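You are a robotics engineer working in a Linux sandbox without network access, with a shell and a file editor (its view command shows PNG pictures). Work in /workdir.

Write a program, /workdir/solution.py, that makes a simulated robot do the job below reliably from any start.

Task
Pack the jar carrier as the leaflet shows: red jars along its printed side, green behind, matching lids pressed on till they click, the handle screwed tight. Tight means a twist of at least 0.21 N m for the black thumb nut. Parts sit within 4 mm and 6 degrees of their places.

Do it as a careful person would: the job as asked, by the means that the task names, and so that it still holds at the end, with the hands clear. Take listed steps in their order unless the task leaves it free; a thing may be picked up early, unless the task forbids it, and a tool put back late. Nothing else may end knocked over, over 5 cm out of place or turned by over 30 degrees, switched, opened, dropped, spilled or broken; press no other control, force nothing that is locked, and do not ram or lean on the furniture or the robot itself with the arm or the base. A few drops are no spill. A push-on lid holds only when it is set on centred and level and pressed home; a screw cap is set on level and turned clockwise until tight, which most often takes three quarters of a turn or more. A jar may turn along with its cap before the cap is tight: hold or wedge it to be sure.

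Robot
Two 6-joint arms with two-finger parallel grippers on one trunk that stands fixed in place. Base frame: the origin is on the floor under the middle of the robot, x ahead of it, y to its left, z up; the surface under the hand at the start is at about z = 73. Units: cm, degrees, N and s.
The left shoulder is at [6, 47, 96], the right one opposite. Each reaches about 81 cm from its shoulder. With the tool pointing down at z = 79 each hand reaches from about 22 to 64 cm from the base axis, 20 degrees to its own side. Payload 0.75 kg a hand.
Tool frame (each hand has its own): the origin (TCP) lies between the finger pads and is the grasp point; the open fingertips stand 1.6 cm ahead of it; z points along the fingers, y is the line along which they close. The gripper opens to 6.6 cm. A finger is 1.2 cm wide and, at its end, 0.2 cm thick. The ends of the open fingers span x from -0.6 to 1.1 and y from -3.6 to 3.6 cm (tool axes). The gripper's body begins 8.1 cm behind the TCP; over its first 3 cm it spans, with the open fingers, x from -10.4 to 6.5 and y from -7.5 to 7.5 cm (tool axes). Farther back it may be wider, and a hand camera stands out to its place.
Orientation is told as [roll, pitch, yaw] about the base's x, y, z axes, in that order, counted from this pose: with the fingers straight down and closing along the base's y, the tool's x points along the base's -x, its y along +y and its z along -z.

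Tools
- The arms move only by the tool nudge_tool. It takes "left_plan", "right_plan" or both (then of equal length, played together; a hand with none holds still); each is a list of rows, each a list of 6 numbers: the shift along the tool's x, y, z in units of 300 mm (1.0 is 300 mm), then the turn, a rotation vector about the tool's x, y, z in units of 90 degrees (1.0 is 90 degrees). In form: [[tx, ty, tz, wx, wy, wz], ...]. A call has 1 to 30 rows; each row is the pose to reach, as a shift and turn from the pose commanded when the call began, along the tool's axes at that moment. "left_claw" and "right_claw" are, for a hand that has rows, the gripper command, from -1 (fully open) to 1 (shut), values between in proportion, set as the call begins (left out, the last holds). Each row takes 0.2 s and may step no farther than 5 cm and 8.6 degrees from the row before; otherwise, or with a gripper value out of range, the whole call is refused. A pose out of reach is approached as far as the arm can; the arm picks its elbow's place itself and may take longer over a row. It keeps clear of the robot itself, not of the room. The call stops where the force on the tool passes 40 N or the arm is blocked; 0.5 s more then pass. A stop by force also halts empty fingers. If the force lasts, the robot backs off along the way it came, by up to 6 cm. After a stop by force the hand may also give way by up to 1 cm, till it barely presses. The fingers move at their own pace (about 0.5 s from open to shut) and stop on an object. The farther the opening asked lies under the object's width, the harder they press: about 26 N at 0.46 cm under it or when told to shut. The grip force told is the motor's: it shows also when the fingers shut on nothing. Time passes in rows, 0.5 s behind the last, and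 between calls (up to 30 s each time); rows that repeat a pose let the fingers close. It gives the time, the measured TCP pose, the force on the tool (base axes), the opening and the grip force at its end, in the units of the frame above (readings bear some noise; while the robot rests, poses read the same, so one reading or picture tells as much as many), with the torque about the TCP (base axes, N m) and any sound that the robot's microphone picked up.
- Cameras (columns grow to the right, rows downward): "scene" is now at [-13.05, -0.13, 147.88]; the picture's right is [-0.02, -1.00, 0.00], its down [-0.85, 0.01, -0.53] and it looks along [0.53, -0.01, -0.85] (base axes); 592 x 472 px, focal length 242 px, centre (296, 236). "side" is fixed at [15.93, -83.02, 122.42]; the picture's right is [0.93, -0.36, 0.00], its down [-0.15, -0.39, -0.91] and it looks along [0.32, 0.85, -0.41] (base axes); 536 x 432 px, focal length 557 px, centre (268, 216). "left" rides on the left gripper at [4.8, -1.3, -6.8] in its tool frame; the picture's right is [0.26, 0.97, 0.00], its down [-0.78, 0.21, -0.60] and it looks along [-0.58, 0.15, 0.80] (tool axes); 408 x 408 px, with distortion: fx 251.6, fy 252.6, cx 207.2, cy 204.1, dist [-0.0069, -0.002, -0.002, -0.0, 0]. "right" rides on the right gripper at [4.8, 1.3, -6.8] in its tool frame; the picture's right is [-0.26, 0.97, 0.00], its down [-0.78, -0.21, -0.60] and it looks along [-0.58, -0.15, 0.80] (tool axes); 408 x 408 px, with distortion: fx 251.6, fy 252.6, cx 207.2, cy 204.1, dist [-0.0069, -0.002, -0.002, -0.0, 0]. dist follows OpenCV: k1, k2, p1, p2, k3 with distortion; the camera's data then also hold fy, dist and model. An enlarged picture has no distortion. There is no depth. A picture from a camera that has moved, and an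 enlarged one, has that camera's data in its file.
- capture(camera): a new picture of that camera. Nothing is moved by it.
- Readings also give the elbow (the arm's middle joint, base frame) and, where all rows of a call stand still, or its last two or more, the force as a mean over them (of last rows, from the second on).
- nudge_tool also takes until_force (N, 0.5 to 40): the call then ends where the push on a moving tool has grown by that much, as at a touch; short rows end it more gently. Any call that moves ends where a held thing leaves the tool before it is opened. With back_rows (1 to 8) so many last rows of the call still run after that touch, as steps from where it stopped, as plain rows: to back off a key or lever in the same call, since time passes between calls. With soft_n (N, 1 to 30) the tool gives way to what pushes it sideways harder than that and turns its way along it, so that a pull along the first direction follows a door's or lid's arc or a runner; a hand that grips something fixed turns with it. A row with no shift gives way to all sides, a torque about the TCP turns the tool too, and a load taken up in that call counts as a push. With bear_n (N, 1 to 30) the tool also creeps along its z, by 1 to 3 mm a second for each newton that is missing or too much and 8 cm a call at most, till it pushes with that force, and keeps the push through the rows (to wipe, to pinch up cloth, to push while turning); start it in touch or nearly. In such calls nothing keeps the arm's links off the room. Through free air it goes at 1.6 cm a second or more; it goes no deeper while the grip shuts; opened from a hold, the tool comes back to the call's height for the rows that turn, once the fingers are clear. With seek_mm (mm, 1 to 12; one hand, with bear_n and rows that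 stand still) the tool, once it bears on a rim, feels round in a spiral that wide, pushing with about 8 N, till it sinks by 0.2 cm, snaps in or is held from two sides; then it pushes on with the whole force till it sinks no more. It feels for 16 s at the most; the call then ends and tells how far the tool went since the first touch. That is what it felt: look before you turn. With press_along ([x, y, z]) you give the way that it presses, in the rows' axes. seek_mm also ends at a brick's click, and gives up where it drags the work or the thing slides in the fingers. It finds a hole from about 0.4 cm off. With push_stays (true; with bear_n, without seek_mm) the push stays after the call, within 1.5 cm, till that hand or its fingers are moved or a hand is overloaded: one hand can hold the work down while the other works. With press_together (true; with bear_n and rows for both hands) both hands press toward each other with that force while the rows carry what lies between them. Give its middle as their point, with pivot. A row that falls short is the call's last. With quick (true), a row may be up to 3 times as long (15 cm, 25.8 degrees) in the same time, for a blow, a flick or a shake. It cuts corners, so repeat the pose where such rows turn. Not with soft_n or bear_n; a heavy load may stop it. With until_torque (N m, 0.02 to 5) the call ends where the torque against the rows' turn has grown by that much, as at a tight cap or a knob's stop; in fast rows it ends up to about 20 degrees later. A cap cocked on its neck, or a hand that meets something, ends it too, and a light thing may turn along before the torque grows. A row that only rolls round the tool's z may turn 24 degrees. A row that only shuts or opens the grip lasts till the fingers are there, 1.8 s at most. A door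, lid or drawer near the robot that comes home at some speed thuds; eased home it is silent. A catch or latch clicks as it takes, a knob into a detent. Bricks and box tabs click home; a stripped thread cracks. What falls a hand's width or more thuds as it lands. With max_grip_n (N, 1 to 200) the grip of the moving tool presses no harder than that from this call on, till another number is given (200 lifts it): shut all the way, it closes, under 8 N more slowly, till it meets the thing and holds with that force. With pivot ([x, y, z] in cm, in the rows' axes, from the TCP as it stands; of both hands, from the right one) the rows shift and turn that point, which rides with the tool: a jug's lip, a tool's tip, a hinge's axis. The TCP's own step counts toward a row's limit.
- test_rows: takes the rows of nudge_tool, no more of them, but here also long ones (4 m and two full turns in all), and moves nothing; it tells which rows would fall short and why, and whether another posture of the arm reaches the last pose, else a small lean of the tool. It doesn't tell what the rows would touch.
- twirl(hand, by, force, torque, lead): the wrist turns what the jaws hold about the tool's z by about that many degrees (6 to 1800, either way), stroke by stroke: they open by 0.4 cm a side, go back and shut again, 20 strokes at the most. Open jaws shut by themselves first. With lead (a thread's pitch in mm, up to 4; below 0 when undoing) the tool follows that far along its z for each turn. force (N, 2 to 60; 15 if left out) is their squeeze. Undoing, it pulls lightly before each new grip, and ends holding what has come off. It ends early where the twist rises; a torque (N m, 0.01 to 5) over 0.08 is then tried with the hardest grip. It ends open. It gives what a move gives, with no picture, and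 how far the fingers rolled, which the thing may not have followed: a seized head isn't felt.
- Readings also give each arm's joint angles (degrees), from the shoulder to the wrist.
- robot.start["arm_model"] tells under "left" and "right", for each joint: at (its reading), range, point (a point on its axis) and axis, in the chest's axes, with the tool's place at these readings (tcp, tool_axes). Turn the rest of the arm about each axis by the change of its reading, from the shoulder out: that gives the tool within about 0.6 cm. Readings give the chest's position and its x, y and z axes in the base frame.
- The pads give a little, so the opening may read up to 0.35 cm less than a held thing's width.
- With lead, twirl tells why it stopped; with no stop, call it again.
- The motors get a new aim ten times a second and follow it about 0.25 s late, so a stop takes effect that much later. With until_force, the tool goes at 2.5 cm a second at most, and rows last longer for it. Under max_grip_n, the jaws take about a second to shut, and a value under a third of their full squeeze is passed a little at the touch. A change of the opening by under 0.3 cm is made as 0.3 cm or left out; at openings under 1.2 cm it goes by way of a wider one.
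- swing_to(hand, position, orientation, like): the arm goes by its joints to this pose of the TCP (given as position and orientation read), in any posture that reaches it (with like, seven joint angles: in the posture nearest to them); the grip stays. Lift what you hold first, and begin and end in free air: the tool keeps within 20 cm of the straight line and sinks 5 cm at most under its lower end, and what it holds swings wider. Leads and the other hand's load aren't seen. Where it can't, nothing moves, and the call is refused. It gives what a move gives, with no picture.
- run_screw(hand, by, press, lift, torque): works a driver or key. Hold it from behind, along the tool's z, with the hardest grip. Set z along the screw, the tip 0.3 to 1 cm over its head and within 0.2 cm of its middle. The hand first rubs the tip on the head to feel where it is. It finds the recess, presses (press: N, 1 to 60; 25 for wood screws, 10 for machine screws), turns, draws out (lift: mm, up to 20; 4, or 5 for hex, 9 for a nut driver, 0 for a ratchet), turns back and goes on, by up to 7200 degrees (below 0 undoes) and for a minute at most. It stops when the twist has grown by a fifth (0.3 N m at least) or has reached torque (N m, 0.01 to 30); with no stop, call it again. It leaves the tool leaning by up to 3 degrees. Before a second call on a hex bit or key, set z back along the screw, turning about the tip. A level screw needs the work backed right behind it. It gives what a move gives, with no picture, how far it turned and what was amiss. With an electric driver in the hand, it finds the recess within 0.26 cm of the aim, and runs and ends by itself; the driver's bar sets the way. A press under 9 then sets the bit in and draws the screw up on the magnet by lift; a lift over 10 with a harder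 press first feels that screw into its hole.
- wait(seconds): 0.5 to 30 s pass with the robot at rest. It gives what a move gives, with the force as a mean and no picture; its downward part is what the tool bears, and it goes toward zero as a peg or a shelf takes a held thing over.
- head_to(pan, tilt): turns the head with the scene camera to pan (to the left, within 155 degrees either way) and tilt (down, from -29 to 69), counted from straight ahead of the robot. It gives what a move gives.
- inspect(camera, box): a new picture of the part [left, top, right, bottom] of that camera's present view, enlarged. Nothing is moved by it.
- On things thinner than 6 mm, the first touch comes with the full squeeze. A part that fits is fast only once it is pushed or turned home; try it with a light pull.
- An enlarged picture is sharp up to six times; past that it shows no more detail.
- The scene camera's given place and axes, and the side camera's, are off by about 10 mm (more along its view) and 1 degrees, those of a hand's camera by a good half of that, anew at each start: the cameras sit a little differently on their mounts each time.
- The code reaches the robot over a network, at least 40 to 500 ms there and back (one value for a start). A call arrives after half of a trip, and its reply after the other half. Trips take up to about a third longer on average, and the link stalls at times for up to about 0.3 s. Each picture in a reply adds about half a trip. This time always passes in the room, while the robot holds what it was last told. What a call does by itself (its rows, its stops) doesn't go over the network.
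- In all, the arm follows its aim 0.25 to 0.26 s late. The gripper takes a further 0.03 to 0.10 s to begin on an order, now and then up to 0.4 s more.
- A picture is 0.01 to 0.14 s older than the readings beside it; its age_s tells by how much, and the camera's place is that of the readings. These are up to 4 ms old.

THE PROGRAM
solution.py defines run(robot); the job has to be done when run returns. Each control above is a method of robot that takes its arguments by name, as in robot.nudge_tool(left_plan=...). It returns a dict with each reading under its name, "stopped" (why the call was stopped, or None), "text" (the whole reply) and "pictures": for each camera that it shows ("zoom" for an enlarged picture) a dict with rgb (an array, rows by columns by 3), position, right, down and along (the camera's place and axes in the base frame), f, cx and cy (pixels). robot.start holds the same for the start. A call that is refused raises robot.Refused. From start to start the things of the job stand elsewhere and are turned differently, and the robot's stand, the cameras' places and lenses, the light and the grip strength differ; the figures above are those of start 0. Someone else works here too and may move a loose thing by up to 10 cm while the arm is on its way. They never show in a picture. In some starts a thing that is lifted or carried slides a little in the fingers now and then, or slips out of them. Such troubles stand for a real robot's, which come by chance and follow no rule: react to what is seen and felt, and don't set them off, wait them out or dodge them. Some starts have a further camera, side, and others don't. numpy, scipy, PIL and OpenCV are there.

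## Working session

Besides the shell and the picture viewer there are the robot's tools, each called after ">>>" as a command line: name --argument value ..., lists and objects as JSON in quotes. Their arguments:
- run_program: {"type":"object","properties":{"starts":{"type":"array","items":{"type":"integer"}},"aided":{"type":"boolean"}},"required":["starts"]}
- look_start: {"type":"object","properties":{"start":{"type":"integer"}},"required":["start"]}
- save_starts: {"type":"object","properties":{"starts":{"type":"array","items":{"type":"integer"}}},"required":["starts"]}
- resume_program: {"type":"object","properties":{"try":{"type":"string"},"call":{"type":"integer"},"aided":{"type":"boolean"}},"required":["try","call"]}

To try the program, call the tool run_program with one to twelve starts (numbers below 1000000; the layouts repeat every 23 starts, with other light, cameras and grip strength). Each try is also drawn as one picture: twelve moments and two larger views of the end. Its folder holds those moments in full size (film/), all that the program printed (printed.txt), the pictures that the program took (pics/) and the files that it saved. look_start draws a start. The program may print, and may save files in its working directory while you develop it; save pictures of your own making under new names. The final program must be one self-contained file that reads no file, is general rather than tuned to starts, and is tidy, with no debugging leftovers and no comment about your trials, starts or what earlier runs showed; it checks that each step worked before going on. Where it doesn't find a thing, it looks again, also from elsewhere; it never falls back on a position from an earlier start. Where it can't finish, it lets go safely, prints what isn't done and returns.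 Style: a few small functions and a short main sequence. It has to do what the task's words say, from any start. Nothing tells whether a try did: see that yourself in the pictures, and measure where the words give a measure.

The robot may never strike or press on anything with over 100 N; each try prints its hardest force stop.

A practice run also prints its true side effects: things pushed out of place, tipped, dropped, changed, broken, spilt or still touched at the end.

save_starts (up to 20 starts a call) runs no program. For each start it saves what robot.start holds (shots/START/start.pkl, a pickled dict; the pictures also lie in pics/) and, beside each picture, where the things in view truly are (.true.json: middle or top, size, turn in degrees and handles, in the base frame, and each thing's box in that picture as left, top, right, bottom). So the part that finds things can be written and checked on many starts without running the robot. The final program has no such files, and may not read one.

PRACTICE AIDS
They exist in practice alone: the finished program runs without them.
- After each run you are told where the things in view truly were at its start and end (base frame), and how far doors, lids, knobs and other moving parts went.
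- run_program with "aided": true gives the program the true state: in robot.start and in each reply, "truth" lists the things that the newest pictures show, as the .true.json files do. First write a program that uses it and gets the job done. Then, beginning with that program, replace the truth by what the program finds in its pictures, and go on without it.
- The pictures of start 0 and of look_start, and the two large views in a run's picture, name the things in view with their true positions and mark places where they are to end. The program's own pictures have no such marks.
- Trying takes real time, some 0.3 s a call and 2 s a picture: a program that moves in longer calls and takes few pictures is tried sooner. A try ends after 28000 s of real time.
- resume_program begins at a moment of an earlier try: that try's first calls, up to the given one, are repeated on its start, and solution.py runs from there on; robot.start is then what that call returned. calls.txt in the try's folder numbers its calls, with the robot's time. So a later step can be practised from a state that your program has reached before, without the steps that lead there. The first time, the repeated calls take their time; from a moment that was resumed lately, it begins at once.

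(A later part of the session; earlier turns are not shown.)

>>> run_program --starts '[20,21,22,94,98,99,100,101,102,109,110,111]'

```text
start 20: the program ran to its end; ended at 1580 s after 710 calls; force stops 0; side effects: none; picture: runs/036_start20/film.png
truly, at the start (base frame, cm): jar carrier middle [56.8, 4.6, 80.5], turned -94.0 degrees; long divider middle [45.0, -20.2, 75.4], turned -83.0 degrees; short divider middle [38.1, -21.0, 75.4], turned -83.0 degrees; short divider middle [41.5, -20.6, 75.4], turned -83.0 degrees; smooth paste jar middle [38.7, 8.0, 76.4], turned -59.0 degrees; smooth paste jar middle [48.8, 21.3, 76.4], turned -88.0 degrees; smooth paste jar middle [62.3, 22.0, 76.4], turned -97.0 degrees; crunchy paste jar middle [37.4, 23.8, 76.4], turned -78.0 degrees; crunchy paste jar middle [47.2, 29.3, 76.4], turned 83.0 degrees; crunchy paste jar middle [61.4, 29.3, 76.4], turned -95.0 degrees; carrier handle middle [50.0, 35.6, 73.8], turned -2.0 degrees; red jar lid middle [53.6, -12.2, 73.7], turned -113.0 degrees; red jar lid middle [52.9, -22.0, 73.7], turned -101.0 degrees; red jar lid middle [54.5, -31.5, 73.7], turned -63.0 degrees; green jar lid middle [62.2, -12.4, 73.7], turned -97.0 degrees; green jar lid middle [70.7, -16.7, 73.7], turned -89.0 degrees
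truly, at the end (base frame, cm): jar carrier middle [40.5, 2.6, 80.5], turned -92.0 degrees; long divider middle [40.6, 2.5, 75.6], turned -92.0 degrees; short divider middle [40.7, 5.9, 75.6], turned 178.0 degrees; short divider middle [40.6, -0.7, 75.6], turned 178.0 degrees; smooth paste jar middle [37.4, 2.7, 77.2], turned -60.0 degrees; smooth paste jar middle [37.1, -3.9, 77.2], turned -105.0 degrees; smooth paste jar middle [37.5, 9.2, 77.2], turned -98.0 degrees; crunchy paste jar middle [43.9, 2.6, 77.2], turned -124.0 degrees; crunchy paste jar middle [43.6, -4.2, 77.2], turned 52.0 degrees; crunchy paste jar middle [44.0, 9.0, 77.2], turned -8.0 degrees; carrier handle middle [40.6, 2.6, 85.6], turned -92.0 degrees; red jar lid middle [37.4, 2.7, 80.3], turned -69.0 degrees; red jar lid middle [37.1, -3.9, 80.3], turned -163.0 degrees; red jar lid middle [37.5, 9.2, 80.3], turned 41.0 degrees; green jar lid middle [43.9, 2.6, 80.3], turned -8.0 degrees; green jar lid middle [44.0, 9.0, 80.3], turned -45.0 degrees
The carrier is packed.
calls 710 sim 1579.0 real 2695

start 21: the program ran to its end; ended at 1496 s after 937 calls; force stops 0; side effects: none; picture: runs/036_start21/film.png
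truly, at the start (base frame, cm): jar carrier middle [51.1, -7.1, 80.5], turned -95.0 degrees; long divider middle [44.6, -34.8, 75.4], turned -109.0 degrees; short divider middle [38.0, -32.6, 75.4], turned -109.0 degrees; short divider middle [41.3, -33.7, 75.4], turned -109.0 degrees; smooth paste jar middle [43.5, 11.3, 76.4], turned -79.0 degrees; smooth paste jar middle [51.8, 10.1, 76.4], turned -99.0 degrees; smooth paste jar middle [61.3, 10.4, 76.4], turned -89.0 degrees; crunchy paste jar middle [45.3, 20.5, 76.4], turned -102.0 degrees; crunchy paste jar middle [55.2, 18.7, 76.4], turned -88.0 degrees; crunchy paste jar middle [69.8, 16.0, 76.4], turned 27.0 degrees; carrier handle middle [51.7, 26.5, 73.8], turned 0.0 degrees; red jar lid middle [53.7, -24.4, 73.7], turned -95.0 degrees; red jar lid middle [53.5, -32.6, 73.7], turned -96.0 degrees; red jar lid middle [52.8, -41.7, 73.7], turned -90.0 degrees; green jar lid middle [62.2, -24.0, 73.7], turned -95.0 degrees; green jar lid middle [61.4, -32.3, 73.7], turned -87.0 degrees
truly, at the end (base frame, cm): jar carrier middle [41.0, -2.1, 80.5], turned -91.0 degrees; long divider middle [41.1, -2.0, 75.6], turned -91.0 degrees; short divider middle [41.1, 1.3, 75.6], turned 168.0 degrees; short divider middle [40.9, -5.4, 75.6], turned 179.0 degrees; smooth paste jar middle [38.3, -0.9, 77.2], turned -109.0 degrees; smooth paste jar middle [37.7, -8.9, 77.2], turned -100.0 degrees; smooth paste jar middle [38.0, 4.8, 77.2], turned -79.0 degrees; crunchy paste jar middle [44.4, -2.2, 77.2], turned -103.0 degrees; crunchy paste jar middle [44.2, -8.7, 77.2], turned -167.0 degrees; crunchy paste jar middle [44.4, 4.5, 77.2], turned 72.0 degrees; carrier handle middle [51.7, 26.5, 73.8], turned 0.0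 degrees; red jar lid middle [58.7, -19.9, 73.7], turned 122.0 degrees; red jar lid middle [37.7, -8.9, 80.3], turned -142.0 degrees; red jar lid middle [52.8, -41.7, 73.7], turned -90.0 degrees; green jar lid middle [44.4, -2.2, 80.3], turned -37.0 degrees; green jar lid middle [44.2, -8.7, 80.3], turned -178.0 degrees
Looking again: the long divider can't be put down as it is held
Looking again: the green jar is not where it was
Looking again: stopped in row 7 (left hand): the held thing left the tool; the commanded p
Looking again: stopped in row 9 (right hand): the held thing left the tool; the commanded 
Trying again: the red lid did not click
Trying again: the red lid did not click
Looking again: the red lid did not click
Trying again: the red lid did not click
Trying again: the red lid did not click
Looking again: the red lid did not click
Trying again: the red lid did not click
Trying again: the red lid did not click
Looking again: the red lid did not click
Trying again: the red lid did not click
Trying again: the red lid did not click
Looking again: the red lid did not click
Trying again: the red lid did not click
Trying again: the red lid did not click
Looking again: the red lid did not click
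Trying again: the red lid did not click
Trying again: the red lid did not click
Looking again: the red lid did not click
Trying again: the red lid did not click
Trying again: the red lid did not click
Looking again: the red lid did not click
Giving up: the red lid could not be packed
Not done: short divider, red jar, red lid, red lid, handle, nut, nut
calls 937 sim 1495.7 real 2826

start 22: the program ran to its end; ended at 1474 s after 721 calls; force stops 0; side effects: none; picture: runs/036_start22/film.png
truly, at the start (base frame, cm): jar carrier middle [54.4, -0.1, 80.5], turned -89.0 degrees; long divider middle [44.8, -26.5, 75.4], turned -107.0 degrees; short divider middle [38.1, -24.4, 75.4], turned -107.0 degrees; short divider middle [41.5, -25.5, 75.4], turned -107.0 degrees; smooth paste jar middle [42.7, 9.8, 76.4], turned -87.0 degrees; smooth paste jar middle [51.5, 16.1, 76.4], turned -94.0 degrees; smooth paste jar middle [62.8, 17.0, 76.4], turned -97.0 degrees; crunchy paste jar middle [43.2, 20.2, 76.4], turned -57.0 degrees; crunchy paste jar middle [54.5, 24.3, 76.4], turned -89.0 degrees; crunchy paste jar middle [64.1, 24.7, 76.4], turned -77.0 degrees; carrier handle middle [51.1, 30.4, 73.8], turned 0.0 degrees; red jar lid middle [54.7, -19.1, 73.7], turned -96.0 degrees; red jar lid middle [54.0, -26.6, 73.7], turned -90.0 degrees; red jar lid middle [54.6, -36.0, 73.7], turned -165.0 degrees; green jar lid middle [63.0, -18.3, 73.7], turned -87.0 degrees; green jar lid middle [70.1, -28.4, 73.7], turned -94.0 degrees
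truly, at the end (base frame, cm): jar carrier middle [40.9, -0.8, 80.5], turned -89.0 degrees; long divider middle [40.9, -0.8, 75.6], turned -89.0 degrees; short divider middle [40.9, 2.5, 75.6], turned -180.0 degrees; short divider middle [41.0, -4.1, 75.6], turned -179.0 degrees; smooth paste jar middle [37.7, -0.9, 77.2], turned -100.0 degrees; smooth paste jar middle [37.8, -7.7, 77.2], turned -92.0 degrees; smooth paste jar middle [37.3, 5.7, 77.2], turned -80.0 degrees; crunchy paste jar middle [44.1, -0.8, 77.2], turned -84.0 degrees; crunchy paste jar middle [44.4, -7.3, 77.2], turned -161.0 degrees; crunchy paste jar middle [44.0, 5.8, 77.2], turned -98.0 degrees; carrier handle middle [40.9, -0.7, 85.6], turned -89.0 degrees; red jar lid middle [37.7, -0.9, 80.3], turned -78.0 degrees; red jar lid middle [37.8, -7.7, 80.3], turned -163.0 degrees; red jar lid middle [37.3, 5.7, 80.3], turned -56.0 degrees; green jar lid middle [44.1, -0.8, 80.3], turned -24.0 degrees; green jar lid middle [44.0, 5.8, 80.3], turned -46.0 degrees
Looking again: the long divider is not where it was
Looking again: the green jar is not where it was
The carrier is packed.
calls 721 sim 1473.4 real 2658

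start 94: the program ran to its end; ended at 1272 s after 710 calls; force stops 0; side effects: none; picture: runs/036_start94/film.png
truly, at the start (base frame, cm): jar carrier middle [55.3, -0.1, 80.5], turned -96.0 degrees; long divider middle [43.5, -28.8, 75.4], turned -92.0 degrees; short divider middle [36.5, -28.6, 75.4], turned -92.0 degrees; short divider middle [40.0, -28.7, 75.4], turned -92.0 degrees; smooth paste jar middle [36.3, 8.9, 76.4], turned -93.0 degrees; smooth paste jar middle [47.5, 17.3, 76.4], turned -96.0 degrees; smooth paste jar middle [63.5, 17.0, 76.4], turned -101.0 degrees; crunchy paste jar middle [37.5, 19.5, 76.4], turned -106.0 degrees; crunchy paste jar middle [52.8, 25.8, 76.4], turned -104.0 degrees; crunchy paste jar middle [60.6, 25.5, 76.4], turned -80.0 degrees; carrier handle middle [53.0, 31.5, 73.8], turned 0.0 degrees; red jar lid middle [48.8, -18.2, 73.7], turned -92.0 degrees; red jar lid middle [53.0, -26.2, 73.7], turned -98.0 degrees; red jar lid middle [53.8, -34.6, 73.7], turned -65.0 degrees; green jar lid middle [60.8, -17.9, 73.7], turned -132.0 degrees; green jar lid middle [63.0, -27.1, 73.7], turned -96.0 degrees
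truly, at the end (base frame, cm): jar carrier middle [40.9, -1.8, 80.5], turned -97.0 degrees; long divider middle [40.9, -1.8, 75.6], turned -97.0 degrees; short divider middle [41.2, 1.4, 75.6], turned 173.0 degrees; short divider middle [40.6, -5.1, 75.6], turned 173.0 degrees; smooth paste jar middle [37.7, -1.4, 77.2], turned -84.0 degrees; smooth paste jar middle [37.0, -8.0, 77.2], turned -104.0 degrees; smooth paste jar middle [38.3, 5.2, 77.2], turned -106.0 degrees; crunchy paste jar middle [44.2, -2.2, 77.2], turned -142.0 degrees; crunchy paste jar middle [44.9, 4.4, 77.2], turned -110.0 degrees; crunchy paste jar middle [43.6, -8.7, 77.2], turned -162.0 degrees; carrier handle middle [40.9, -1.8, 85.6], turned -97.0 degrees; red jar lid middle [38.3, 5.2, 80.3], turned -129.0 degrees; red jar lid middle [37.0, -8.0, 80.3], turned 179.0 degrees; red jar lid middle [37.7, -1.4, 80.3], turned -56.0 degrees; green jar lid middle [44.2, -2.2, 80.3], turned -123.0 degrees; green jar lid middle [43.6, -8.7, 80.3], turned -73.0 degrees
The carrier is packed.
calls 710 sim 1272.1 real 2363

start 98: the program ran to its end; ended at 1270 s after 699 calls; force stops 0; side effects: none; picture: runs/036_start98/film.png
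truly, at the start (base frame, cm): jar carrier middle [53.5, -1.7, 80.5], turned -97.0 degrees; long divider middle [47.1, -30.3, 75.4], turned -78.0 degrees; short divider middle [40.3, -31.7, 75.4], turned -78.0 degrees; short divider middle [43.7, -31.0, 75.4], turned -78.0 degrees; smooth paste jar middle [38.5, 10.8, 76.4], turned -59.0 degrees; smooth paste jar middle [49.1, 17.4, 76.4], turned -87.0 degrees; smooth paste jar middle [60.5, 15.3, 76.4], turned -71.0 degrees; crunchy paste jar middle [38.5, 21.7, 76.4], turned -99.0 degrees; crunchy paste jar middle [49.0, 24.6, 76.4], turned -83.0 degrees; crunchy paste jar middle [59.8, 25.6, 76.4], turned -98.0 degrees; carrier handle middle [53.0, 31.5, 73.8], turned 0.0 degrees; red jar lid middle [54.6, -19.5, 73.7], turned -96.0 degrees; red jar lid middle [54.0, -26.6, 73.7], turned -90.0 degrees; red jar lid middle [54.9, -35.4, 73.7], turned -90.0 degrees; green jar lid middle [62.5, -18.3, 73.7], turned -90.0 degrees; green jar lid middle [71.5, -27.7, 73.7], turned -86.0 degrees
truly, at the end (base frame, cm): jar carrier middle [41.3, -1.3, 80.5], turned -97.0 degrees; long divider middle [41.3, -1.4, 75.6], turned -97.0 degrees; short divider middle [40.9, -4.6, 75.6], turned -7.0 degrees; short divider middle [41.7, 1.9, 75.6], turned -7.0 degrees; smooth paste jar middle [38.8, 5.6, 77.2], turned -5.0 degrees; smooth paste jar middle [38.0, -0.9, 77.2], turned -93.0 degrees; smooth paste jar middle [37.2, -7.5, 77.2], turned -77.0 degrees; crunchy paste jar middle [45.5, 4.8, 77.2], turned -90.0 degrees; crunchy paste jar middle [44.7, -1.7, 77.2], turned -104.0 degrees; crunchy paste jar middle [43.9, -8.3, 77.2], turned 179.0 degrees; carrier handle middle [41.2, -1.3, 85.6], turned -97.0 degrees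; red jar lid middle [37.2, -7.5, 80.3], turned -177.0 degrees; red jar lid middle [38.0, -0.9, 80.3], turned -82.0 degrees; red jar lid middle [38.8, 5.6, 80.3], turned 24.0 degrees; green jar lid middle [44.7, -1.7, 80.3], turned 9.0 degrees; green jar lid middle [45.5, 4.8, 80.3], turned -48.0 degrees
The carrier is packed.
calls 699 sim 1269.8 real 2437

start 99: the program ran to its end; ended at 1275 s after 728 calls; force stops 0; side effects: none; picture: runs/036_start99/film.png
truly, at the start (base frame, cm): jar carrier middle [57.1, -2.3, 80.5], turned -88.0 degrees; long divider middle [45.4, -25.5, 75.4], turned -64.0 degrees; short divider middle [39.1, -28.7, 75.4], turned -64.0 degrees; short divider middle [42.2, -27.1, 75.4], turned -64.0 degrees; smooth paste jar middle [41.1, 16.0, 76.4], turned 0.0 degrees; smooth paste jar middle [51.7, 15.1, 76.4], turned -59.0 degrees; smooth paste jar middle [60.2, 14.6, 76.4], turned 16.0 degrees; crunchy paste jar middle [37.0, 23.1, 76.4], turned -78.0 degrees; crunchy paste jar middle [47.9, 25.6, 76.4], turned -75.0 degrees; crunchy paste jar middle [57.5, 25.3, 76.4], turned -118.0 degrees; carrier handle middle [53.0, 31.5, 73.8], turned 0.0 degrees; red jar lid middle [54.0, -18.3, 73.7], turned -90.0 degrees; red jar lid middle [54.0, -26.6, 73.7], turned -90.0 degrees; red jar lid middle [54.2, -36.6, 73.7], turned -88.0 degrees; green jar lid middle [62.5, -18.3, 73.7], turned -90.0 degrees; green jar lid middle [69.7, -28.7, 73.7], turned -98.0 degrees
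truly, at the end (base frame, cm): jar carrier middle [40.9, -0.8, 80.5], turned -90.0 degrees; long divider middle [40.9, -0.8, 75.6], turned -90.0 degrees; short divider middle [41.0, -4.1, 75.6], turned -180.0 degrees; short divider middle [40.9, 2.6, 75.6], turned -180.0 degrees; smooth paste jar middle [37.8, -0.8, 77.2], turned 0.0 degrees; smooth paste jar middle [37.7, -7.5, 77.2], turned -58.0 degrees; smooth paste jar middle [37.5, 5.9, 77.2], turned 107.0 degrees; crunchy paste jar middle [44.2, 5.8, 77.2], turned -62.0 degrees; crunchy paste jar middle [44.3, -0.7, 77.2], turned -121.0 degrees; crunchy paste jar middle [44.3, -7.3, 77.2], turned 168.0 degrees; carrier handle middle [40.8, -0.7, 85.6], turned -90.0 degrees; red jar lid middle [37.8, -0.8, 80.3], turned -90.0 degrees; red jar lid middle [37.7, -7.5, 80.3], turned -165.0 degrees; red jar lid middle [37.5, 5.9, 80.3], turned 18.0 degrees; green jar lid middle [44.2, 5.8, 80.3], turned -15.0 degrees; green jar lid middle [44.3, -0.7, 80.3], turned -54.0 degrees
Looking again: the long divider is not where it was
Looking again: the green lid is not where it was
The carrier is packed.
calls 728 sim 1274.8 real 2528

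start 100: the program ran to its end; ended at 1660 s after 722 calls; force stops 0; side effects: none; picture: runs/036_start100/film.png
truly, at the start (base frame, cm): jar carrier middle [52.9, -5.2, 80.5], turned -92.0 degrees; long divider middle [46.9, -35.2, 75.4], turned -98.0 degrees; short divider middle [40.0, -34.3, 75.4], turned -98.0 degrees; short divider middle [43.4, -34.8, 75.4], turned -98.0 degrees; smooth paste jar middle [42.1, 12.6, 76.4], turned -85.0 degrees; smooth paste jar middle [53.5, 12.5, 76.4], turned -10.0 degrees; smooth paste jar middle [61.5, 11.1, 76.4], turned -101.0 degrees; crunchy paste jar middle [39.0, 20.6, 76.4], turned -79.0 degrees; crunchy paste jar middle [52.9, 20.2, 76.4], turned -83.0 degrees; crunchy paste jar middle [72.2, 15.9, 76.4], turned -59.0 degrees; carrier handle middle [58.4, 26.4, 73.8], turned 2.0 degrees; red jar lid middle [52.3, -21.5, 73.7], turned -86.0 degrees; red jar lid middle [54.7, -30.3, 73.7], turned -84.0 degrees; red jar lid middle [55.4, -40.3, 73.7], turned -105.0 degrees; green jar lid middle [62.3, -21.7, 73.7], turned -91.0 degrees; green jar lid middle [63.6, -31.7, 73.7], turned -82.0 degrees
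truly, at the end (base frame, cm): jar carrier middle [40.8, -2.3, 80.5], turned -96.0 degrees; long divider middle [40.9, -2.2, 75.6], turned -96.0 degrees; short divider middle [41.3, 1.1, 75.6], turned 174.0 degrees; short divider middle [40.6, -5.4, 75.6], turned 174.0 degrees; smooth paste jar middle [37.7, -1.8, 77.2], turned -91.0 degrees; smooth paste jar middle [37.0, -8.6, 77.2], turned -45.0 degrees; smooth paste jar middle [38.3, 4.6, 77.2], turned -91.0 degrees; crunchy paste jar middle [43.4, -9.1, 77.2], turned -146.0 degrees; crunchy paste jar middle [44.1, -2.6, 77.2], turned -120.0 degrees; crunchy paste jar middle [44.7, 3.9, 77.2], turned -20.0 degrees; carrier handle middle [40.8, -2.2, 85.6], turned -96.0 degrees; red jar lid middle [37.0, -8.6, 80.3], turned -152.0 degrees; red jar lid middle [37.7, -1.8, 80.3], turned -60.0 degrees; red jar lid middle [38.3, 4.6, 80.3], turned -21.0 degrees; green jar lid middle [43.4, -9.1, 80.3], turned 68.0 degrees; green jar lid middle [44.7, 3.9, 80.3], turned 3.0 degrees
The carrier is packed.
calls 722 sim 1658.7 real 2863

start 101: the program ran to its end; ended at 1400 s after 726 calls; force stops 0; side effects: none; picture: runs/036_start101/film.png
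truly, at the start (base frame, cm): jar carrier middle [52.0, 5.2, 80.5], turned -90.0 degrees; long divider middle [42.6, -22.9, 75.4], turned -98.0 degrees; short divider middle [35.6, -21.9, 75.4], turned -98.0 degrees; short divider middle [39.1, -22.4, 75.4], turned -98.0 degrees; smooth paste jar middle [38.3, 22.0, 76.4], turned -118.0 degrees; smooth paste jar middle [53.6, 21.5, 76.4], turned -80.0 degrees; smooth paste jar middle [60.8, 20.8, 76.4], turned -92.0 degrees; crunchy paste jar middle [43.9, 30.7, 76.4], turned -104.0 degrees; crunchy paste jar middle [52.8, 30.9, 76.4], turned -97.0 degrees; crunchy paste jar middle [63.1, 29.1, 76.4], turned -94.0 degrees; carrier handle middle [53.0, 36.5, 73.8], turned 0.0 degrees; red jar lid middle [50.5, -12.6, 73.7], turned -76.0 degrees; red jar lid middle [55.6, -21.1, 73.7], turned -90.0 degrees; red jar lid middle [51.6, -31.6, 73.7], turned -69.0 degrees; green jar lid middle [61.7, -12.7, 73.7], turned -110.0 degrees; green jar lid middle [62.5, -21.4, 73.7], turned -91.0 degrees
truly, at the end (base frame, cm): jar carrier middle [40.9, 1.8, 80.5], turned -96.0 degrees; long divider middle [40.9, 1.7, 75.6], turned -96.0 degrees; short divider middle [40.5, -1.6, 75.6], turned 174.0 degrees; short divider middle [41.2, 4.9, 75.6], turned 175.0 degrees; smooth paste jar middle [37.8, 2.1, 77.2], turned -139.0 degrees; smooth paste jar middle [36.9, -4.5, 77.2], turned -87.0 degrees; smooth paste jar middle [38.3, 8.7, 77.2], turned -7.0 degrees; crunchy paste jar middle [44.3, 1.5, 77.2], turned -114.0 degrees; crunchy paste jar middle [43.7, -5.0, 77.2], turned -178.0 degrees; crunchy paste jar middle [44.9, 8.2, 77.2], turned 35.0 degrees; carrier handle middle [40.9, 1.7, 85.6], turned -96.0 degrees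; red jar lid middle [37.8, 2.1, 80.3], turned -112.0 degrees; red jar lid middle [36.9, -4.5, 80.3], turned -156.0 degrees; red jar lid middle [38.3, 8.7, 80.3], turned 46.0 degrees; green jar lid middle [44.3, 1.5, 80.3], turned -18.0 degrees; green jar lid middle [43.7, -5.0, 80.3], turned -66.0 degrees
Looking again: the green jar is not where it was
Looking again: stopped in row 8 (left hand): the held thing left the tool; the commanded p
The carrier is packed.
calls 726 sim 1399.3 real 2675

start 102: the program ran to its end; ended at 1209 s after 682 calls; force stops 0; side effects: none; picture: runs/036_start102/film.png
truly, at the start (base frame, cm): jar carrier middle [54.3, -1.5, 80.5], turned -91.0 degrees; long divider middle [45.0, -28.3, 75.4], turned -91.0 degrees; short divider middle [38.0, -28.1, 75.4], turned -91.0 degrees; short divider middle [41.5, -28.2, 75.4], turned -91.0 degrees; smooth paste jar middle [40.0, 3.4, 76.4], turned -57.0 degrees; smooth paste jar middle [50.4, 16.6, 76.4], turned 114.0 degrees; smooth paste jar middle [60.5, 14.6, 76.4], turned -95.0 degrees; crunchy paste jar middle [39.9, 23.9, 76.4], turned -95.0 degrees; crunchy paste jar middle [50.4, 25.7, 76.4], turned -91.0 degrees; crunchy paste jar middle [63.1, 25.2, 76.4], turned 177.0 degrees; carrier handle middle [53.0, 31.5, 73.8], turned 0.0 degrees; red jar lid middle [55.5, -17.5, 73.7], turned -91.0 degrees; red jar lid middle [51.9, -27.2, 73.7], turned -92.0 degrees; red jar lid middle [51.9, -35.7, 73.7], turned -100.0 degrees; green jar lid middle [62.5, -18.3, 73.7], turned -90.0 degrees; green jar lid middle [60.6, -26.9, 73.7], turned -88.0 degrees
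truly, at the end (base frame, cm): jar carrier middle [40.7, -1.4, 80.5], turned -96.0 degrees; long divider middle [40.7, -1.3, 75.6], turned -96.0 degrees; short divider middle [41.1, 2.0, 75.6], turned 173.0 degrees; short divider middle [40.4, -4.6, 75.6], turned 173.0 degrees; smooth paste jar middle [37.4, -1.0, 77.2], turned -78.0 degrees; smooth paste jar middle [36.8, -7.7, 77.2], turned 108.0 degrees; smooth paste jar middle [38.0, 5.7, 77.2], turned -86.0 degrees; crunchy paste jar middle [44.7, 4.7, 77.2], turned -66.0 degrees; crunchy paste jar middle [44.1, -1.7, 77.2], turned -146.0 degrees; crunchy paste jar middle [43.4, -8.2, 77.2], turned 109.0 degrees; carrier handle middle [40.7, -1.4, 85.6], turned -97.0 degrees; red jar lid middle [37.4, -1.0, 80.3], turned -82.0 degrees; red jar lid middle [36.8, -7.7, 80.3], turned -158.0 degrees; red jar lid middle [38.0, 5.7, 80.3], turned 13.0 degrees; green jar lid middle [44.1, -1.7, 80.3], turned 9.0 degrees; green jar lid middle [43.4, -8.2, 80.3], turned -35.0 degrees
The carrier is packed.
calls 682 sim 1208.8 real 2366

start 109: the program ran to its end; ended at 1622 s after 732 calls; force stops 0; side effects: none; picture: runs/036_start109/film.png
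truly, at the start (base frame, cm): jar carrier middle [52.9, -1.9, 80.5], turned -86.0 degrees; long divider middle [48.0, -30.3, 75.4], turned -89.0 degrees; short divider middle [41.0, -30.4, 75.4], turned -89.0 degrees; short divider middle [44.5, -30.3, 75.4], turned -89.0 degrees; smooth paste jar middle [44.1, 14.2, 76.4], turned -88.0 degrees; smooth paste jar middle [51.3, 15.9, 76.4], turned 4.0 degrees; smooth paste jar middle [58.8, 16.4, 76.4], turned -89.0 degrees; crunchy paste jar middle [39.9, 24.1, 76.4], turned -76.0 degrees; crunchy paste jar middle [50.0, 23.8, 76.4], turned -75.0 degrees; crunchy paste jar middle [70.9, 20.5, 76.4], turned -69.0 degrees; carrier handle middle [51.8, 31.4, 73.8], turned 0.0 degrees; red jar lid middle [54.2, -18.4, 73.7], turned -90.0 degrees; red jar lid middle [55.2, -27.0, 73.7], turned -93.0 degrees; red jar lid middle [54.1, -36.6, 73.7], turned -84.0 degrees; green jar lid middle [62.5, -18.3, 73.7], turned -90.0 degrees; green jar lid middle [62.5, -26.6, 73.7], turned -90.0 degrees
truly, at the end (base frame, cm): jar carrier middle [40.4, -2.0, 80.5], turned -90.0 degrees; long divider middle [40.3, -2.1, 75.6], turned -90.0 degrees; short divider middle [40.4, 1.2, 75.6], turned 180.0 degrees; short divider middle [40.3, -5.4, 75.6], turned 180.0 degrees; smooth paste jar middle [37.2, 4.7, 77.2], turned 32.0 degrees; smooth paste jar middle [37.1, -2.1, 77.2], turned -25.0 degrees; smooth paste jar middle [37.2, -8.6, 77.2], turned -120.0 degrees; crunchy paste jar middle [43.8, -2.0, 77.2], turned -106.0 degrees; crunchy paste jar middle [43.6, -8.7, 77.2], turned -150.0 degrees; crunchy paste jar middle [43.6, 4.6, 77.2], turned -28.0 degrees; carrier handle middle [40.4, -2.1, 85.6], turned -90.0 degrees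; red jar lid middle [37.1, -2.1, 80.3], turned -89.0 degrees; red jar lid middle [37.2, -8.6, 80.3], turned -153.0 degrees; red jar lid middle [37.2, 4.7, 80.3], turned 21.0 degrees; green jar lid middle [43.8, -2.0, 80.3], turned -45.0 degrees; green jar lid middle [43.6, -8.7, 80.3], turned -165.0 degrees
Looking again: the long divider is not where it was
Looking again: the long divider is not where it was
The carrier is packed.
calls 732 sim 1620.5 real 2725

start 110: the program ran to its end; ended at 1287 s after 702 calls; force stops 0; side effects: none; picture: runs/036_start110/film.png
truly, at the start (base frame, cm): jar carrier middle [55.6, 0.3, 80.5], turned -86.0 degrees; long divider middle [44.9, -30.4, 75.4], turned -107.0 degrees; short divider middle [38.2, -28.3, 75.4], turned -107.0 degrees; short divider middle [41.6, -29.4, 75.4], turned -107.0 degrees; smooth paste jar middle [45.8, 17.1, 76.4], turned 15.0 degrees; smooth paste jar middle [52.9, 16.2, 76.4], turned -90.0 degrees; smooth paste jar middle [60.4, 17.7, 76.4], turned -93.0 degrees; crunchy paste jar middle [38.1, 24.6, 76.4], turned -82.0 degrees; crunchy paste jar middle [51.7, 26.2, 76.4], turned -90.0 degrees; crunchy paste jar middle [62.5, 25.7, 76.4], turned -91.0 degrees; carrier handle middle [53.0, 31.5, 73.8], turned 0.0 degrees; red jar lid middle [54.3, -17.5, 73.7], turned -85.0 degrees; red jar lid middle [53.4, -27.3, 73.7], turned -69.0 degrees; red jar lid middle [52.8, -35.6, 73.7], turned -80.0 degrees; green jar lid middle [64.0, -19.1, 73.7], turned -89.0 degrees; green jar lid middle [62.9, -27.6, 73.7], turned -81.0 degrees
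truly, at the end (base frame, cm): jar carrier middle [39.5, -0.4, 80.5], turned -87.0 degrees; long divider middle [39.6, -0.4, 75.6], turned -87.0 degrees; short divider middle [39.4, 2.9, 75.6], turned -178.0 degrees; short divider middle [39.8, -3.7, 75.6], turned -177.0 degrees; smooth paste jar middle [36.4, -0.5, 77.2], turned 48.0 degrees; smooth paste jar middle [36.7, -7.1, 77.2], turned -118.0 degrees; smooth paste jar middle [36.0, 6.1, 77.2], turned 0.0 degrees; crunchy paste jar middle [42.8, 0.0, 77.2], turned -110.0 degrees; crunchy paste jar middle [43.1, -7.0, 77.2], turned -161.0 degrees; crunchy paste jar middle [42.5, 6.4, 77.2], turned -104.0 degrees; carrier handle middle [39.6, -0.3, 85.6], turned -87.0 degrees; red jar lid middle [36.0, 6.1, 80.3], turned -67.0 degrees; red jar lid middle [36.7, -7.1, 80.3], turned -127.0 degrees; red jar lid middle [36.4, -0.5, 80.3], turned -76.0 degrees; green jar lid middle [42.5, 6.4, 80.3], turned 5.0 degrees; green jar lid middle [43.1, -7.0, 80.3], turned 147.0 degrees
Looking again: the green lid is not where it was
The carrier is packed.
calls 702 sim 1286.5 real 2420

start 111: the program ran to its end; ended at 1346 s after 733 calls; force stops 0; side effects: none; picture: runs/036_start111/film.png
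truly, at the start (base frame, cm): jar carrier middle [52.7, -0.4, 80.5], turned -85.0 degrees; long divider middle [43.5, -27.0, 75.4], turned -59.0 degrees; short divider middle [37.6, -30.6, 75.4], turned -59.0 degrees; short divider middle [40.6, -28.8, 75.4], turned -59.0 degrees; smooth paste jar middle [38.9, 8.3, 76.4], turned -80.0 degrees; smooth paste jar middle [43.6, 16.4, 76.4], turned -67.0 degrees; smooth paste jar middle [58.9, 16.8, 76.4], turned -99.0 degrees; crunchy paste jar middle [43.7, 25.2, 76.4], turned -116.0 degrees; crunchy paste jar middle [53.4, 24.5, 76.4], turned -95.0 degrees; crunchy paste jar middle [61.5, 25.9, 76.4], turned -87.0 degrees; carrier handle middle [53.0, 31.5, 73.8], turned 0.0 degrees; red jar lid middle [55.2, -18.6, 73.7], turned -80.0 degrees; red jar lid middle [53.7, -27.0, 73.7], turned -86.0 degrees; red jar lid middle [55.4, -36.8, 73.7], turned -83.0 degrees; green jar lid middle [62.5, -18.3, 73.7], turned -90.0 degrees; green jar lid middle [66.3, -26.5, 73.7], turned -106.0 degrees
truly, at the end (base frame, cm): jar carrier middle [41.2, -0.6, 80.5], turned -87.0 degrees; long divider middle [41.1, -0.7, 75.6], turned 94.0 degrees; short divider middle [41.4, -4.0, 75.6], turned 3.0 degrees; short divider middle [41.0, 2.6, 75.6], turned 3.0 degrees; smooth paste jar middle [37.9, -0.9, 77.2], turned -106.0 degrees; smooth paste jar middle [37.5, 5.6, 77.2], turned 21.0 degrees; smooth paste jar middle [38.4, -7.4, 77.2], turned -109.0 degrees; crunchy paste jar middle [44.6, -0.5, 77.2], turned -143.0 degrees; crunchy paste jar middle [44.2, 6.2, 77.2], turned -95.0 degrees; crunchy paste jar middle [44.9, -7.1, 77.2], turned -159.0 degrees; carrier handle middle [41.1, -0.5, 85.6], turned -87.0 degrees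; red jar lid middle [37.9, -0.9, 80.3], turned -61.0 degrees; red jar lid middle [38.4, -7.4, 80.3], turned -141.0 degrees; red jar lid middle [37.5, 5.6, 80.3], turned 25.0 degrees; green jar lid middle [44.6, -0.5, 80.3], turned 18.0 degrees; green jar lid middle [44.9, -7.1, 80.3], turned 167.0 degrees
Looking again: the red jar is not where it was
The carrier is packed.
calls 733 sim 1345.2 real 2475
```

```bash
cd /workdir; ls runs/036_start21 | grep -v "^o[0-9]" | tr '\n' ' '; grep -nE "STEP|PRINT|FAULTS|INSPECT|STRAIGHTEN|PICK" runs/036_start21/log.txt | head -90 | cut -c1-170
```

```text
calls.txt film film.png log.txt moves.pkl pics printed.txt solution.py state0.pkl state1.pkl state10.pkl state11.pkl state12.pkl state13.pkl state2.pkl state3.pkl state4.pkl state5.pkl state6.pkl state7.pkl state8.pkl state9.pkl 5:   9    6.3 STEP 0  long divider
7:   9    6.3 PICK nut right at [ 38.55 -11.92] cost 0.2 lean 0 tcp [-0.    0.    2.15]
27:  24   52.5 PICK red jar left at [43.52 11.67] cost 0.1 lean 0 tcp [0.15 0.   5.6 ]
49:  41   81.7 PICK red jar left at [52.06 10.13] cost 0.6 lean 8 tcp [0.01 0.   5.67]
84:  71  135.2 PICK long divider right at [ 44.75 -34.74] cost 3.6 lean 0 tcp [ 0.   -1.85  3.4 ]
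96:  81  159.4 PRINT Looking again: the long divider can't be put down as it is held
142: 119  225.8 PICK long divider right at [ 44.23 -34.76] cost 3.7 lean 0 tcp [ 0.   -1.85  3.4 ]
188: 159  293.6    FAULTS [0.1]
189: 159  293.6 STEP 1  short divider
209: 177  324.8 PICK short divider right at [ 37.66 -32.42] cost 4.8 lean 15 tcp [-0.   -3.11  3.51]
243: 206  380.9    FAULTS [0.14 0.02]
244: 206  380.9 STEP 2  short divider
245: 206  380.9 PICK short divider right at [ 40.75 -33.55] cost 4.5 lean 15 tcp [-0.   -3.11  3.51]
276: 231  431.4    FAULTS [0.15 0.04 0.02]
280: 233  437.8 INSPECT [] [0.15 0.13 0.09  inf  inf  inf  inf  inf  inf  inf  inf  inf  inf  inf  inf  inf  inf  inf]
281: 233  437.8 STEP 3 green jar
295: 245  457.7 PICK green jar left at [55.48 18.67] cost 4.6 lean 27 tcp [-0.32  0.    6.11]
300: 249  467.8 PRINT Looking again: the green jar is not where it was
307: 253  473.1 PICK green jar left at [52.46 12.95] cost 4.7 lean 27 tcp [-0.32  0.    6.11]
319: 263  492.5 PRINT Looking again: stopped in row 7 (left hand): the held thing left the tool; the commanded pose is now the measured one
328: 270  499.0 PICK green jar left at [52.43 11.92] cost 4.7 lean 27 tcp [-0.32  0.    6.11]
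360: 297  542.9    FAULTS [0.17 0.05 0.04 0.1 ]
361: 297  542.9 STEP 4 green jar
362: 297  542.9 PICK green jar left at [45.61 20.58] cost 3.0 lean 15 tcp [-0.11  0.    6.11]
392: 322  581.7    FAULTS [0.16 0.06 0.11 0.1  0.15]
393: 322  581.7 STEP 5 green jar
395: 322  581.7 PICK green jar left at [70.09 15.94] cost 8.1 lean 38 tcp [-0.5   0.    5.65]
415: 338  607.1 PICK green jar left at [55.86 22.05] cost 3.8 lean 0 tcp [0.15 0.   6.  ]
440: 358  639.1    FAULTS [0.15 0.05 0.11 0.11 0.15 0.5 ]
441: 358  639.1 STEP 6 red jar
442: 358  639.1 PICK red jar left at [46.9  14.86] cost 3.0 lean 21 tcp [-0.22  0.    5.72]
468: 379  675.9    FAULTS [0.15 0.05 0.1  0.08 0.15 0.44 0.43]
469: 379  675.9 STEP 7 red jar
470: 379  675.9 PICK red jar left at [35.92 20.94] cost 2.8 lean 8 tcp [0.01 0.   6.07]
494: 398  708.6    FAULTS [0.14 0.05 0.09 0.08 0.14 0.43 0.45 0.27]
495: 398  708.6 STEP 8 red jar
496: 398  708.6 PICK red jar left at [61.5 10.4] cost 4.8 lean 33 tcp [-0.42  0.    6.08]
527: 424  746.9    FAULTS [0.14 0.05 0.09 0.08 0.14 0.42 0.44 0.27 0.2 ]
531: 426  751.3 INSPECT [] [0.15 0.05 0.09 0.05 0.15 0.41 0.43 0.29 0.28  inf  inf  inf  inf  inf  inf  inf  inf  inf]
532: 426  751.3 STEP 9 green lid
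533: 426  751.3 PICK green lid right at [ 61.47 -32.3 ] cost 4.8 lean 27 tcp [-0.32  0.    1.96]
568: 455  791.5    FAULTS [0.15 0.05 0.07 0.29 0.15 0.41 0.54 0.29 0.28 0.27]
569: 455  791.5 STEP 10 green lid
570: 455  791.5 PICK green lid right at [ 62.24 -24.06] cost 4.0 lean 27 tcp [-0.32  0.    1.96]
601: 480  829.3    FAULTS [0.16 0.05 0.07 0.27 0.08 0.44 0.54 0.3  0.33 0.26 0.07]
602: 480  829.3 STEP 11 green lid
603: 480  829.3 PICK green lid right at [ 64.45 -40.65] cost 8.3 lean 33 tcp [-0.42  0.    1.93]
637: 509  876.9    FAULTS [0.16 0.05 0.07 0.26 0.09 0.22 0.53 0.31 0.35 0.24 0.1  0.22]
638: 509  876.9 STEP 12 red lid
639: 509  876.9 PICK red lid right at [ 53.74 -24.38] cost 1.8 lean 0 tcp [0.15 0.   1.85]
655: 523  899.1 PRINT Looking again: stopped in row 9 (right hand): the held thing left the tool; the commanded pose is now the measured one
664: 530  905.4 PICK red lid right at [ 53.55 -32.66] cost 1.8 lean 0 tcp [0.15 0.   1.85]
695: 555  942.9    FAULTS [0.15 0.05 0.05 0.25 0.07 0.18 0.42 0.3  0.28 0.25 0.06 0.2  0.42]
696: 555  942.9 STEP 13 red lid
697: 555  942.9 PICK red lid right at [ 58.66 -20.45] cost 1.8 lean 8 tcp [0.01 0.   1.92]
723: 578  980.5 PRINT Trying again: the red lid did not click
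734: 586  990.2 PRINT Trying again: the red lid did not click
751: 600 1006.7 PRINT Looking again: the red lid did not click
771: 613 1022.8 PICK red lid right at [ 58.85 -20.25] cost 2.1 lean 15 tcp [-0.11  0.    1.96]
789: 628 1049.1 PRINT Trying again: the red lid did not click
800: 636 1058.8 PRINT Trying again: the red lid did not click
817: 650 1085.9 PRINT Looking again: the red lid did not click
837: 663 1103.6 PICK red lid right at [ 58.97 -20.29] cost 2.0 lean 15 tcp [-0.11  0.    1.96]
861: 684 1138.0 PRINT Trying again: the red lid did not click
881: 701 1159.9 PRINT Trying again: the red lid did not click
894: 711 1174.5 PRINT Looking again: the red lid did not click
913: 723 1190.1 PICK red lid right at [ 59.07 -20.39] cost 2.0 lean 15 tcp [-0.11  0.    1.96]
931: 738 1217.8 PRINT Trying again: the red lid did not click
948: 752 1234.5 PRINT Trying again: the red lid did not click
967: 768 1253.8 PRINT Looking again: the red lid did not click
986: 780 1270.9 PICK red lid right at [ 58.92 -20.14] cost 2.0 lean 15 tcp [-0.11  0.    1.96]
1010: 801 1303.2 PRINT Trying again: the red lid did not click
1021: 809 1312.5 PRINT Trying again: the red lid did not click
1034: 819 1323.7 PRINT Looking again: the red lid did not click
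1054: 832 1340.4 PICK red lid right at [ 59.03 -19.89] cost 2.1 lean 15 tcp [-0.11  0.    1.96]
1074: 849 1370.8 PRINT Trying again: the red lid did not click
1091: 863 1387.6 PRINT Trying again: the red lid did not click
1102: 871 1398.3 PRINT Looking again: the red lid did not click
1122: 884 1416.1 PICK red lid right at [ 58.85 -19.91] cost 2.0 lean 15 tcp [-0.11  0.    1.96]
1150: 909 1455.5 PRINT Trying again: the red lid did not click
1163: 919 1467.3 PRINT Trying again: the red lid did not click
1174: 927 1477.8 PRINT Looking again: the red lid did not click
1175: 927 1477.8 PRINT Giving up: the red lid could not be packed
1191: 937 1495.7 PRINT Not done: short divider, red jar, red lid, red lid, handle, nut, nut
1192: 937 1495.7 PRINT calls 937 sim 1495.7 real 2826
```

```bash
cd /workdir && sed -n 696,752p runs/036_start21/log.txt | cut -c1-215; echo; sed -n 84,100p runs/036_start21/log.txt | cut -c1-215
```

```text
 555  942.9 STEP 13 red lid
 555  942.9 PICK red lid right at [ 58.66 -20.45] cost 1.8 lean 8 tcp [0.01 0.   1.92]
 556  951.5  move r [3, 11, 5] to [ 58.67 -20.44  78.  ] lean 8 err [ 0.21 -0.03  0.45] 0.6 dq [-0.02 -0.2  -0.48 -0.32  0.37  0.61] F [0.6, 0.3, 0.8] w 6.6
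 557  951.5   look#253 scene mean 0.94 n8 red lid 0.95 d[-0.01  0.01  0.  ] 
 558  951.5   look#254 right mean 0.96 n1  
 559  954.3  move r [1, 4] to [ 58.65 -20.43  76.4 ] lean 8 err [-0.23 -0.05 -0.17] 0.3 dq [ 0.07 -0.21  0.74 -0.06 -0.28  0.09] F [0.8, 0.5, 1.1] w 6.6
 560  954.3   look#255 right mean 0.98 n1 red lid 0.98 d[0.01 0.01 0.02] 
 561  956.5  move r [2, 2] to [ 58.66 -20.42  76.4 ] lean 8 err [0.14 0.14 0.15] 0.6 dq [ 0.09 -0.12 -0.03 -0.09 -0.37 -0.23] F [-2.7, -0.9, 0.9] w 6.6
 562  956.5   look#256 right mean 0.95 n1 red lid 0.95 d[-0.   -0.02  0.01] 
 563  958.6  move r [1, 2] to [ 58.66 -20.44  76.4 ] lean 8 err [-0.33 -0.04 -0.27] 0.3 dq [ 0.11 -0.28  1.08  0.   -0.5   0.08] F [-2.0, -0.3, 0.1] w 6.6
 564  958.6   look#257 right mean 0.98 n1 red lid 0.98 d[ 0.01 -0.    0.01] 
 565  960.8  move r [2, 2] to [ 58.66 -20.44  76.4 ] lean 8 err [0.32 0.29 0.45] 0.8 dq [ 0.14 -0.07 -0.72 -0.06 -0.05  0.15] F [-1.0, -1.2, 1.3] w 6.6
 566  960.8   look#258 right mean 0.97 n1 red lid 0.97 d[0.   0.01 0.02] 
 567  963.4  move r [2, 4] to [ 58.66 -20.42  74.92] lean 8 err [-0.09  0.04 -0.07] 0.3 dq [ 0.14  0.06 -0.   -0.22  0.12  0.09] F [0.1, 0.3, 1.1] w 6.6
 568  964.9  grip r (0,) w 5.1 f 32.8 F [1.2, -0.9, 3.4]
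 568  964.9 BRING red jar [0.   0.   5.75]
 569  970.4  move r [6, 12, 2] to [37.82 -2.22 85.21] lean 8 err [ 0.14 -0.08 -0.22] 0.2 dq [-0.15  0.3  -0.12 -0.04 -0.04 -0.24] F [1.0, 1.4, 1.1] w 5.1
 570  970.4   look#259 scene mean 0.96 n11 red lid -1.00 d[ 0.09 -0.02  0.19] tilt 0.9; red jar 0.97 d[-0.03  0.01  0.  ] 
 571  970.4   look#260 right mean 0.90 n9 red lid 0.94 d[0.01 0.   0.03] tilt 0.1 
 571  970.4 FIT_LID red jar [0.   0.   5.75]
 572  973.6  move r [1, 4] to [37.76 -2.23 83.03] lean 8 err [ 0.12 -0.11 -0.01] 0.2 dq [-0.12  0.03 -0.05 -0.16  0.12  0.  ] F [-0.2, 0.6, 0.1] w 5.1
 573  973.6   look#261 right mean 0.91 n7 red lid 0.90 d[ 0.02  0.01 -0.01] tilt 0.1; red jar 0.92 d[ 0.01 -0.02 -0.02] 
 574  975.9  move r [2, 2] to [37.74 -2.27 83.05] lean 7 err [-0.   -0.08  0.11] 0.4 dq [-0.13 -0.12 -0.01  0.26  0.29  0.07] F [-0.4, -0.2, 2.0] w 5.1
 575  975.9   look#262 right mean 0.89 n9 red lid 0.95 d[-0.  0.  0.] tilt 0.6; red jar 0.93 d[ 0.02 -0.    0.01] 
 576  977.9  move r [4] to [37.74 -2.27 81.95] lean 8 err [0.07 0.17 0.49] 0.4 dq [ 0.1  -0.34 -0.34 -0.2   0.28  0.07] F [-0.8, -0.3, 11.1] w 5.1
 577  979.3  press r 5 err [0.15 0.27 1.06] 1.1 dq [ 0.04 -1.04 -0.11 -0.04  0.02  0.14] F [-2.1, -3.4, 17.4] T [0.03, 0.01, 0.02] w 5.1
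 578  980.5  press r 1.0 err [-0.02 -0.01  0.01] 0.1 dq [ 0.01  0.02 -0.07  0.01  0.15  0.1 ] F [-0.6, -1.4, 6.1] T [0.2, 0.01, 0.03] w 5.1
 578  980.5 PRINT Trying again: the red lid did not click
 578  980.5 BRING red jar [0.   0.   5.75]
 579  982.0  move r [1, 1] to [37.74 -2.27 85.05] lean 8 err [-0.02 -0.07 -0.28] 0.3 dq [ 0.03  0.22  0.15 -0.15 -0.15  0.16] F [0.2, 0.4, -2.5] w 5.1
 580  982.0   look#263 scene mean 0.94 n11 red lid -1.00 d[-0.   -0.02  0.06] tilt 1.1; red jar 0.96 d[0.19 0.36 0.  ] 
 581  982.0   look#264 right mean 0.90 n9 red lid 0.91 d[ 0.    0.01 -0.03] tilt 1.2 
 581  982.0 FIT_LID red jar [-0.   -0.    5.75]
 582  985.2  move r [2, 3] to [37.93 -1.93 83.04] lean 8 err [0.08 0.02 0.13] 0.3 dq [ 0.   -0.14  0.01 -0.19 -0.11  0.1 ] F [-0.1, 0.9, 1.5] w 5.1
 583  985.2   look#265 right mean 0.93 n8 red lid 0.94 d[-0.    0.    0.01] tilt 0.1; red jar 0.93 d[ 0.03 -0.04 -0.01] 
 584  987.6  move r [5] to [37.93 -1.96 81.94] lean 8 err [0.05 0.16 0.53] 0.6 dq [ 0.09 -0.48 -0.12 -0.14  0.07  0.11] F [-1.1, -2.2, 10.1] w 5.1
 585  989.0  press r 5 err [0.16 0.27 1.12] 1.0 dq [ 0.02 -0.98 -0.35  0.01  0.36  0.05] F [-1.7, -2.9, 17.8] T [-0.01, 0.11, 0.02] w 5.1
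 586  990.2  press r 1.0 err [0.03 0.04 0.01] 0.1 dq [-0.    0.16 -0.34  0.01  0.28  0.07] F [-0.2, -0.5, 3.4] T [0.0, 0.06, -0.03] w 5.1
 586  990.2 PRINT Trying again: the red lid did not click
 586  990.2 BRING red jar [0.   0.   5.75]
 587  991.6  move r [1, 1] to [37.93 -1.96 85.04] lean 8 err [ 0.19  0.18 -0.04] 0.2 dq [-0.1   0.46 -0.75  0.13  0.12 -0.05] F [1.7, 1.9, -1.1] w 5.1
 588  991.6   look#266 scene mean 0.94 n11 red lid -1.00 d[-0.01 -0.02  0.02] tilt 0.6; red jar 0.97 d[0.1  0.24 0.  ] 
 589  991.6   look#267 right mean 0.92 n9 red lid 0.91 d[ 0.    0.01 -0.01] tilt 1.2 
 589  991.6 FIT_LID red jar [-0.    0.    5.75]
 590  995.2  move r [2, 4] to [38.03 -1.74 83.04] lean 10 err [-0.16 -0.24 -0.01] 0.6 dq [ 0.05 -0.29  0.53 -0.15  0.2  -0.2 ] F [0.5, 0.3, 1.2] w 5.1
 591  995.2   look#268 right mean 0.91 n7 red lid 0.88 d[ 0.   -0.    0.01] tilt 0.6; red jar 0.91 d[ 0.01 -0.05 -0.  ] 
 592  997.5  move r [2, 2] to [38.02 -1.76 83.03] lean 10 err [-0.24 -0.17 -0.28] 0.8 dq [ 0.09  0.2   0.11  0.05  0.47 -0.18] F [-2.1, -3.3, 0.5] w 5.1
 593  997.5   look#269 right mean 0.89 n7 red lid 0.88 d[-0.  0. -0.] tilt 0.9; red jar 0.84 d[ 0.01  0.02 -0.01] 
 594  999.8  move r [2, 2] to [38.03 -1.75 83.03] lean 9 err [-0.11  0.21  0.18] 0.3 dq [ 0.14  0.09 -0.54  0.26  0.47 -0.19] F [0.3, -0.4, 0.5] w 5.1
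 595  999.8   look#270 right mean 0.92 n7 red lid 0.88 d[ 0.01  0.01 -0.01] tilt 0.3; red jar 0.92 d[-0.03 -0.    0.01] 
 596 1002.0  move r [1, 2] to [38.01 -1.77 83.04] lean 10 err [ 0.1  -0.07 -0.15] 0.1 dq [-0.12  0.19 -0.05 -0.03 -0.05 -0.14] F [0.7, 1.3, 0.6] w 5.1
 597 1002.0   look#271 right mean 0.92 n8 red lid 0.84 d[-0.   -0.01  0.  ] tilt 0.2; red jar 0.91 d[0.04 0.01 0.01] 
 598 1004.1  move r [4] to [38.03 -1.77 81.94] lean 10 err [ 0.11 -0.03  0.49] 0.4 dq [-0.07 -0.48 -0.09 -0.14  0.36  0.27] F [-1.4, -2.0, 5.1] w 5.1
 599 1005.5  press r 5 err [0.23 0.2  1.07] 1.2 dq [-0.09 -1.09 -0.01  0.02 -0.06  0.07] F [-1.4, -3.3, 14.5] T [0.01, -0.1, -0.03] w 5.1
 600 1006.7  press r 1.0 err [-0.01 -0.    0.01] 0.2 dq [ 0.03 -0.02  0.01 -0.08  0.01 -0.12] F [1.0, 1.5, 5.8] T [-0.03, 0.06, -0.03] w 5.1
 600 1006.7 PRINT Looking again: the red lid did not click
 600 1006.7 CLEAR_HANDS

  71  135.2 PICK long divider right at [ 44.75 -34.74] cost 3.6 lean 0 tcp [ 0.   -1.85  3.4 ]
  72  143.9  move r [4, 10, 4] to [ 44.14 -36.47  80.82] lean 0 err [ 0.28 -0.13  0.23] 0.3 dq [-0.21 -0.07 -0.47 -0.18  0.32 -0.24] F [0.8, 1.1, 1.2] w 1.77
  73  143.9   look#31 scene mean 0.97 n9 rack 0.96 d[-0.01  0.01  0.  ]; long divider 0.94 d[0.   0.02 0.01] 
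  74  143.9   look#32 right mean 0.89 n6  
  75  148.9  move r [1, 3] to [ 44.14 -36.46  79.22] lean 0 err [-0.11  0.01  0.03] 0.4 dq [-0.05 -0.11  0.13  0.3   0.11  0.05] F [-0.3, -1.2, 1.0] w 1.77
  76  148.9   look#33 right mean 0.88 n5 long divider 0.88 d[-0.   -0.04  0.01] 
  77  151.8  move r [1, 4] to [ 44.13 -36.49  76.99] lean 0 err [-0.08  0.04 -0.16] 0.3 dq [ 0.1   0.24 -0.02 -0.04 -0.01 -0.06] F [0.4, 0.5, 1.5] w 1.77
  78  153.2  grip r (0,) w 0.42 f 32.8 F [1.0, -0.5, 3.5]
  78  153.2 BRING carrier [0.  0.  0.8]
  79  159.4  move r [8, 13, 2] to [41.15 -4.47 90.57] lean 0 err [-0.12  0.13  0.09] 0.2 dq [ 0.13 -0.1   0.    0.15 -0.03  0.19] F [0.6, 0.3, 1.4] w 0.39
  80  159.4   look#34 scene mean 0.95 n8 long divider 0.96 d[ 0.08 -0.44 -0.53] tilt 10.0; carrier 0.88 d[-0.01  0.   -0.01] 
  81  159.4   look#35 right mean 0.49 n2  LOW green jar:0.04
  81  159.4 PRINT Looking again: the long divider can't be put down as it is held
  81  159.4 CLEAR_HANDS
  81  159.4 PUT_BACK
  81  159.4 BRING rack [3.5 0.  0.6]
  82  166.0  move r [2, 13, 2] to [ 43.93 -36.66  90.57] lean 10 err [-0.05  0.04  0.07] 0.2 dq [ 0.14 -0.1  -0.03 -0.18  0.16  0.42] F [0.3, 0.8, 1.7] w 0.39
```

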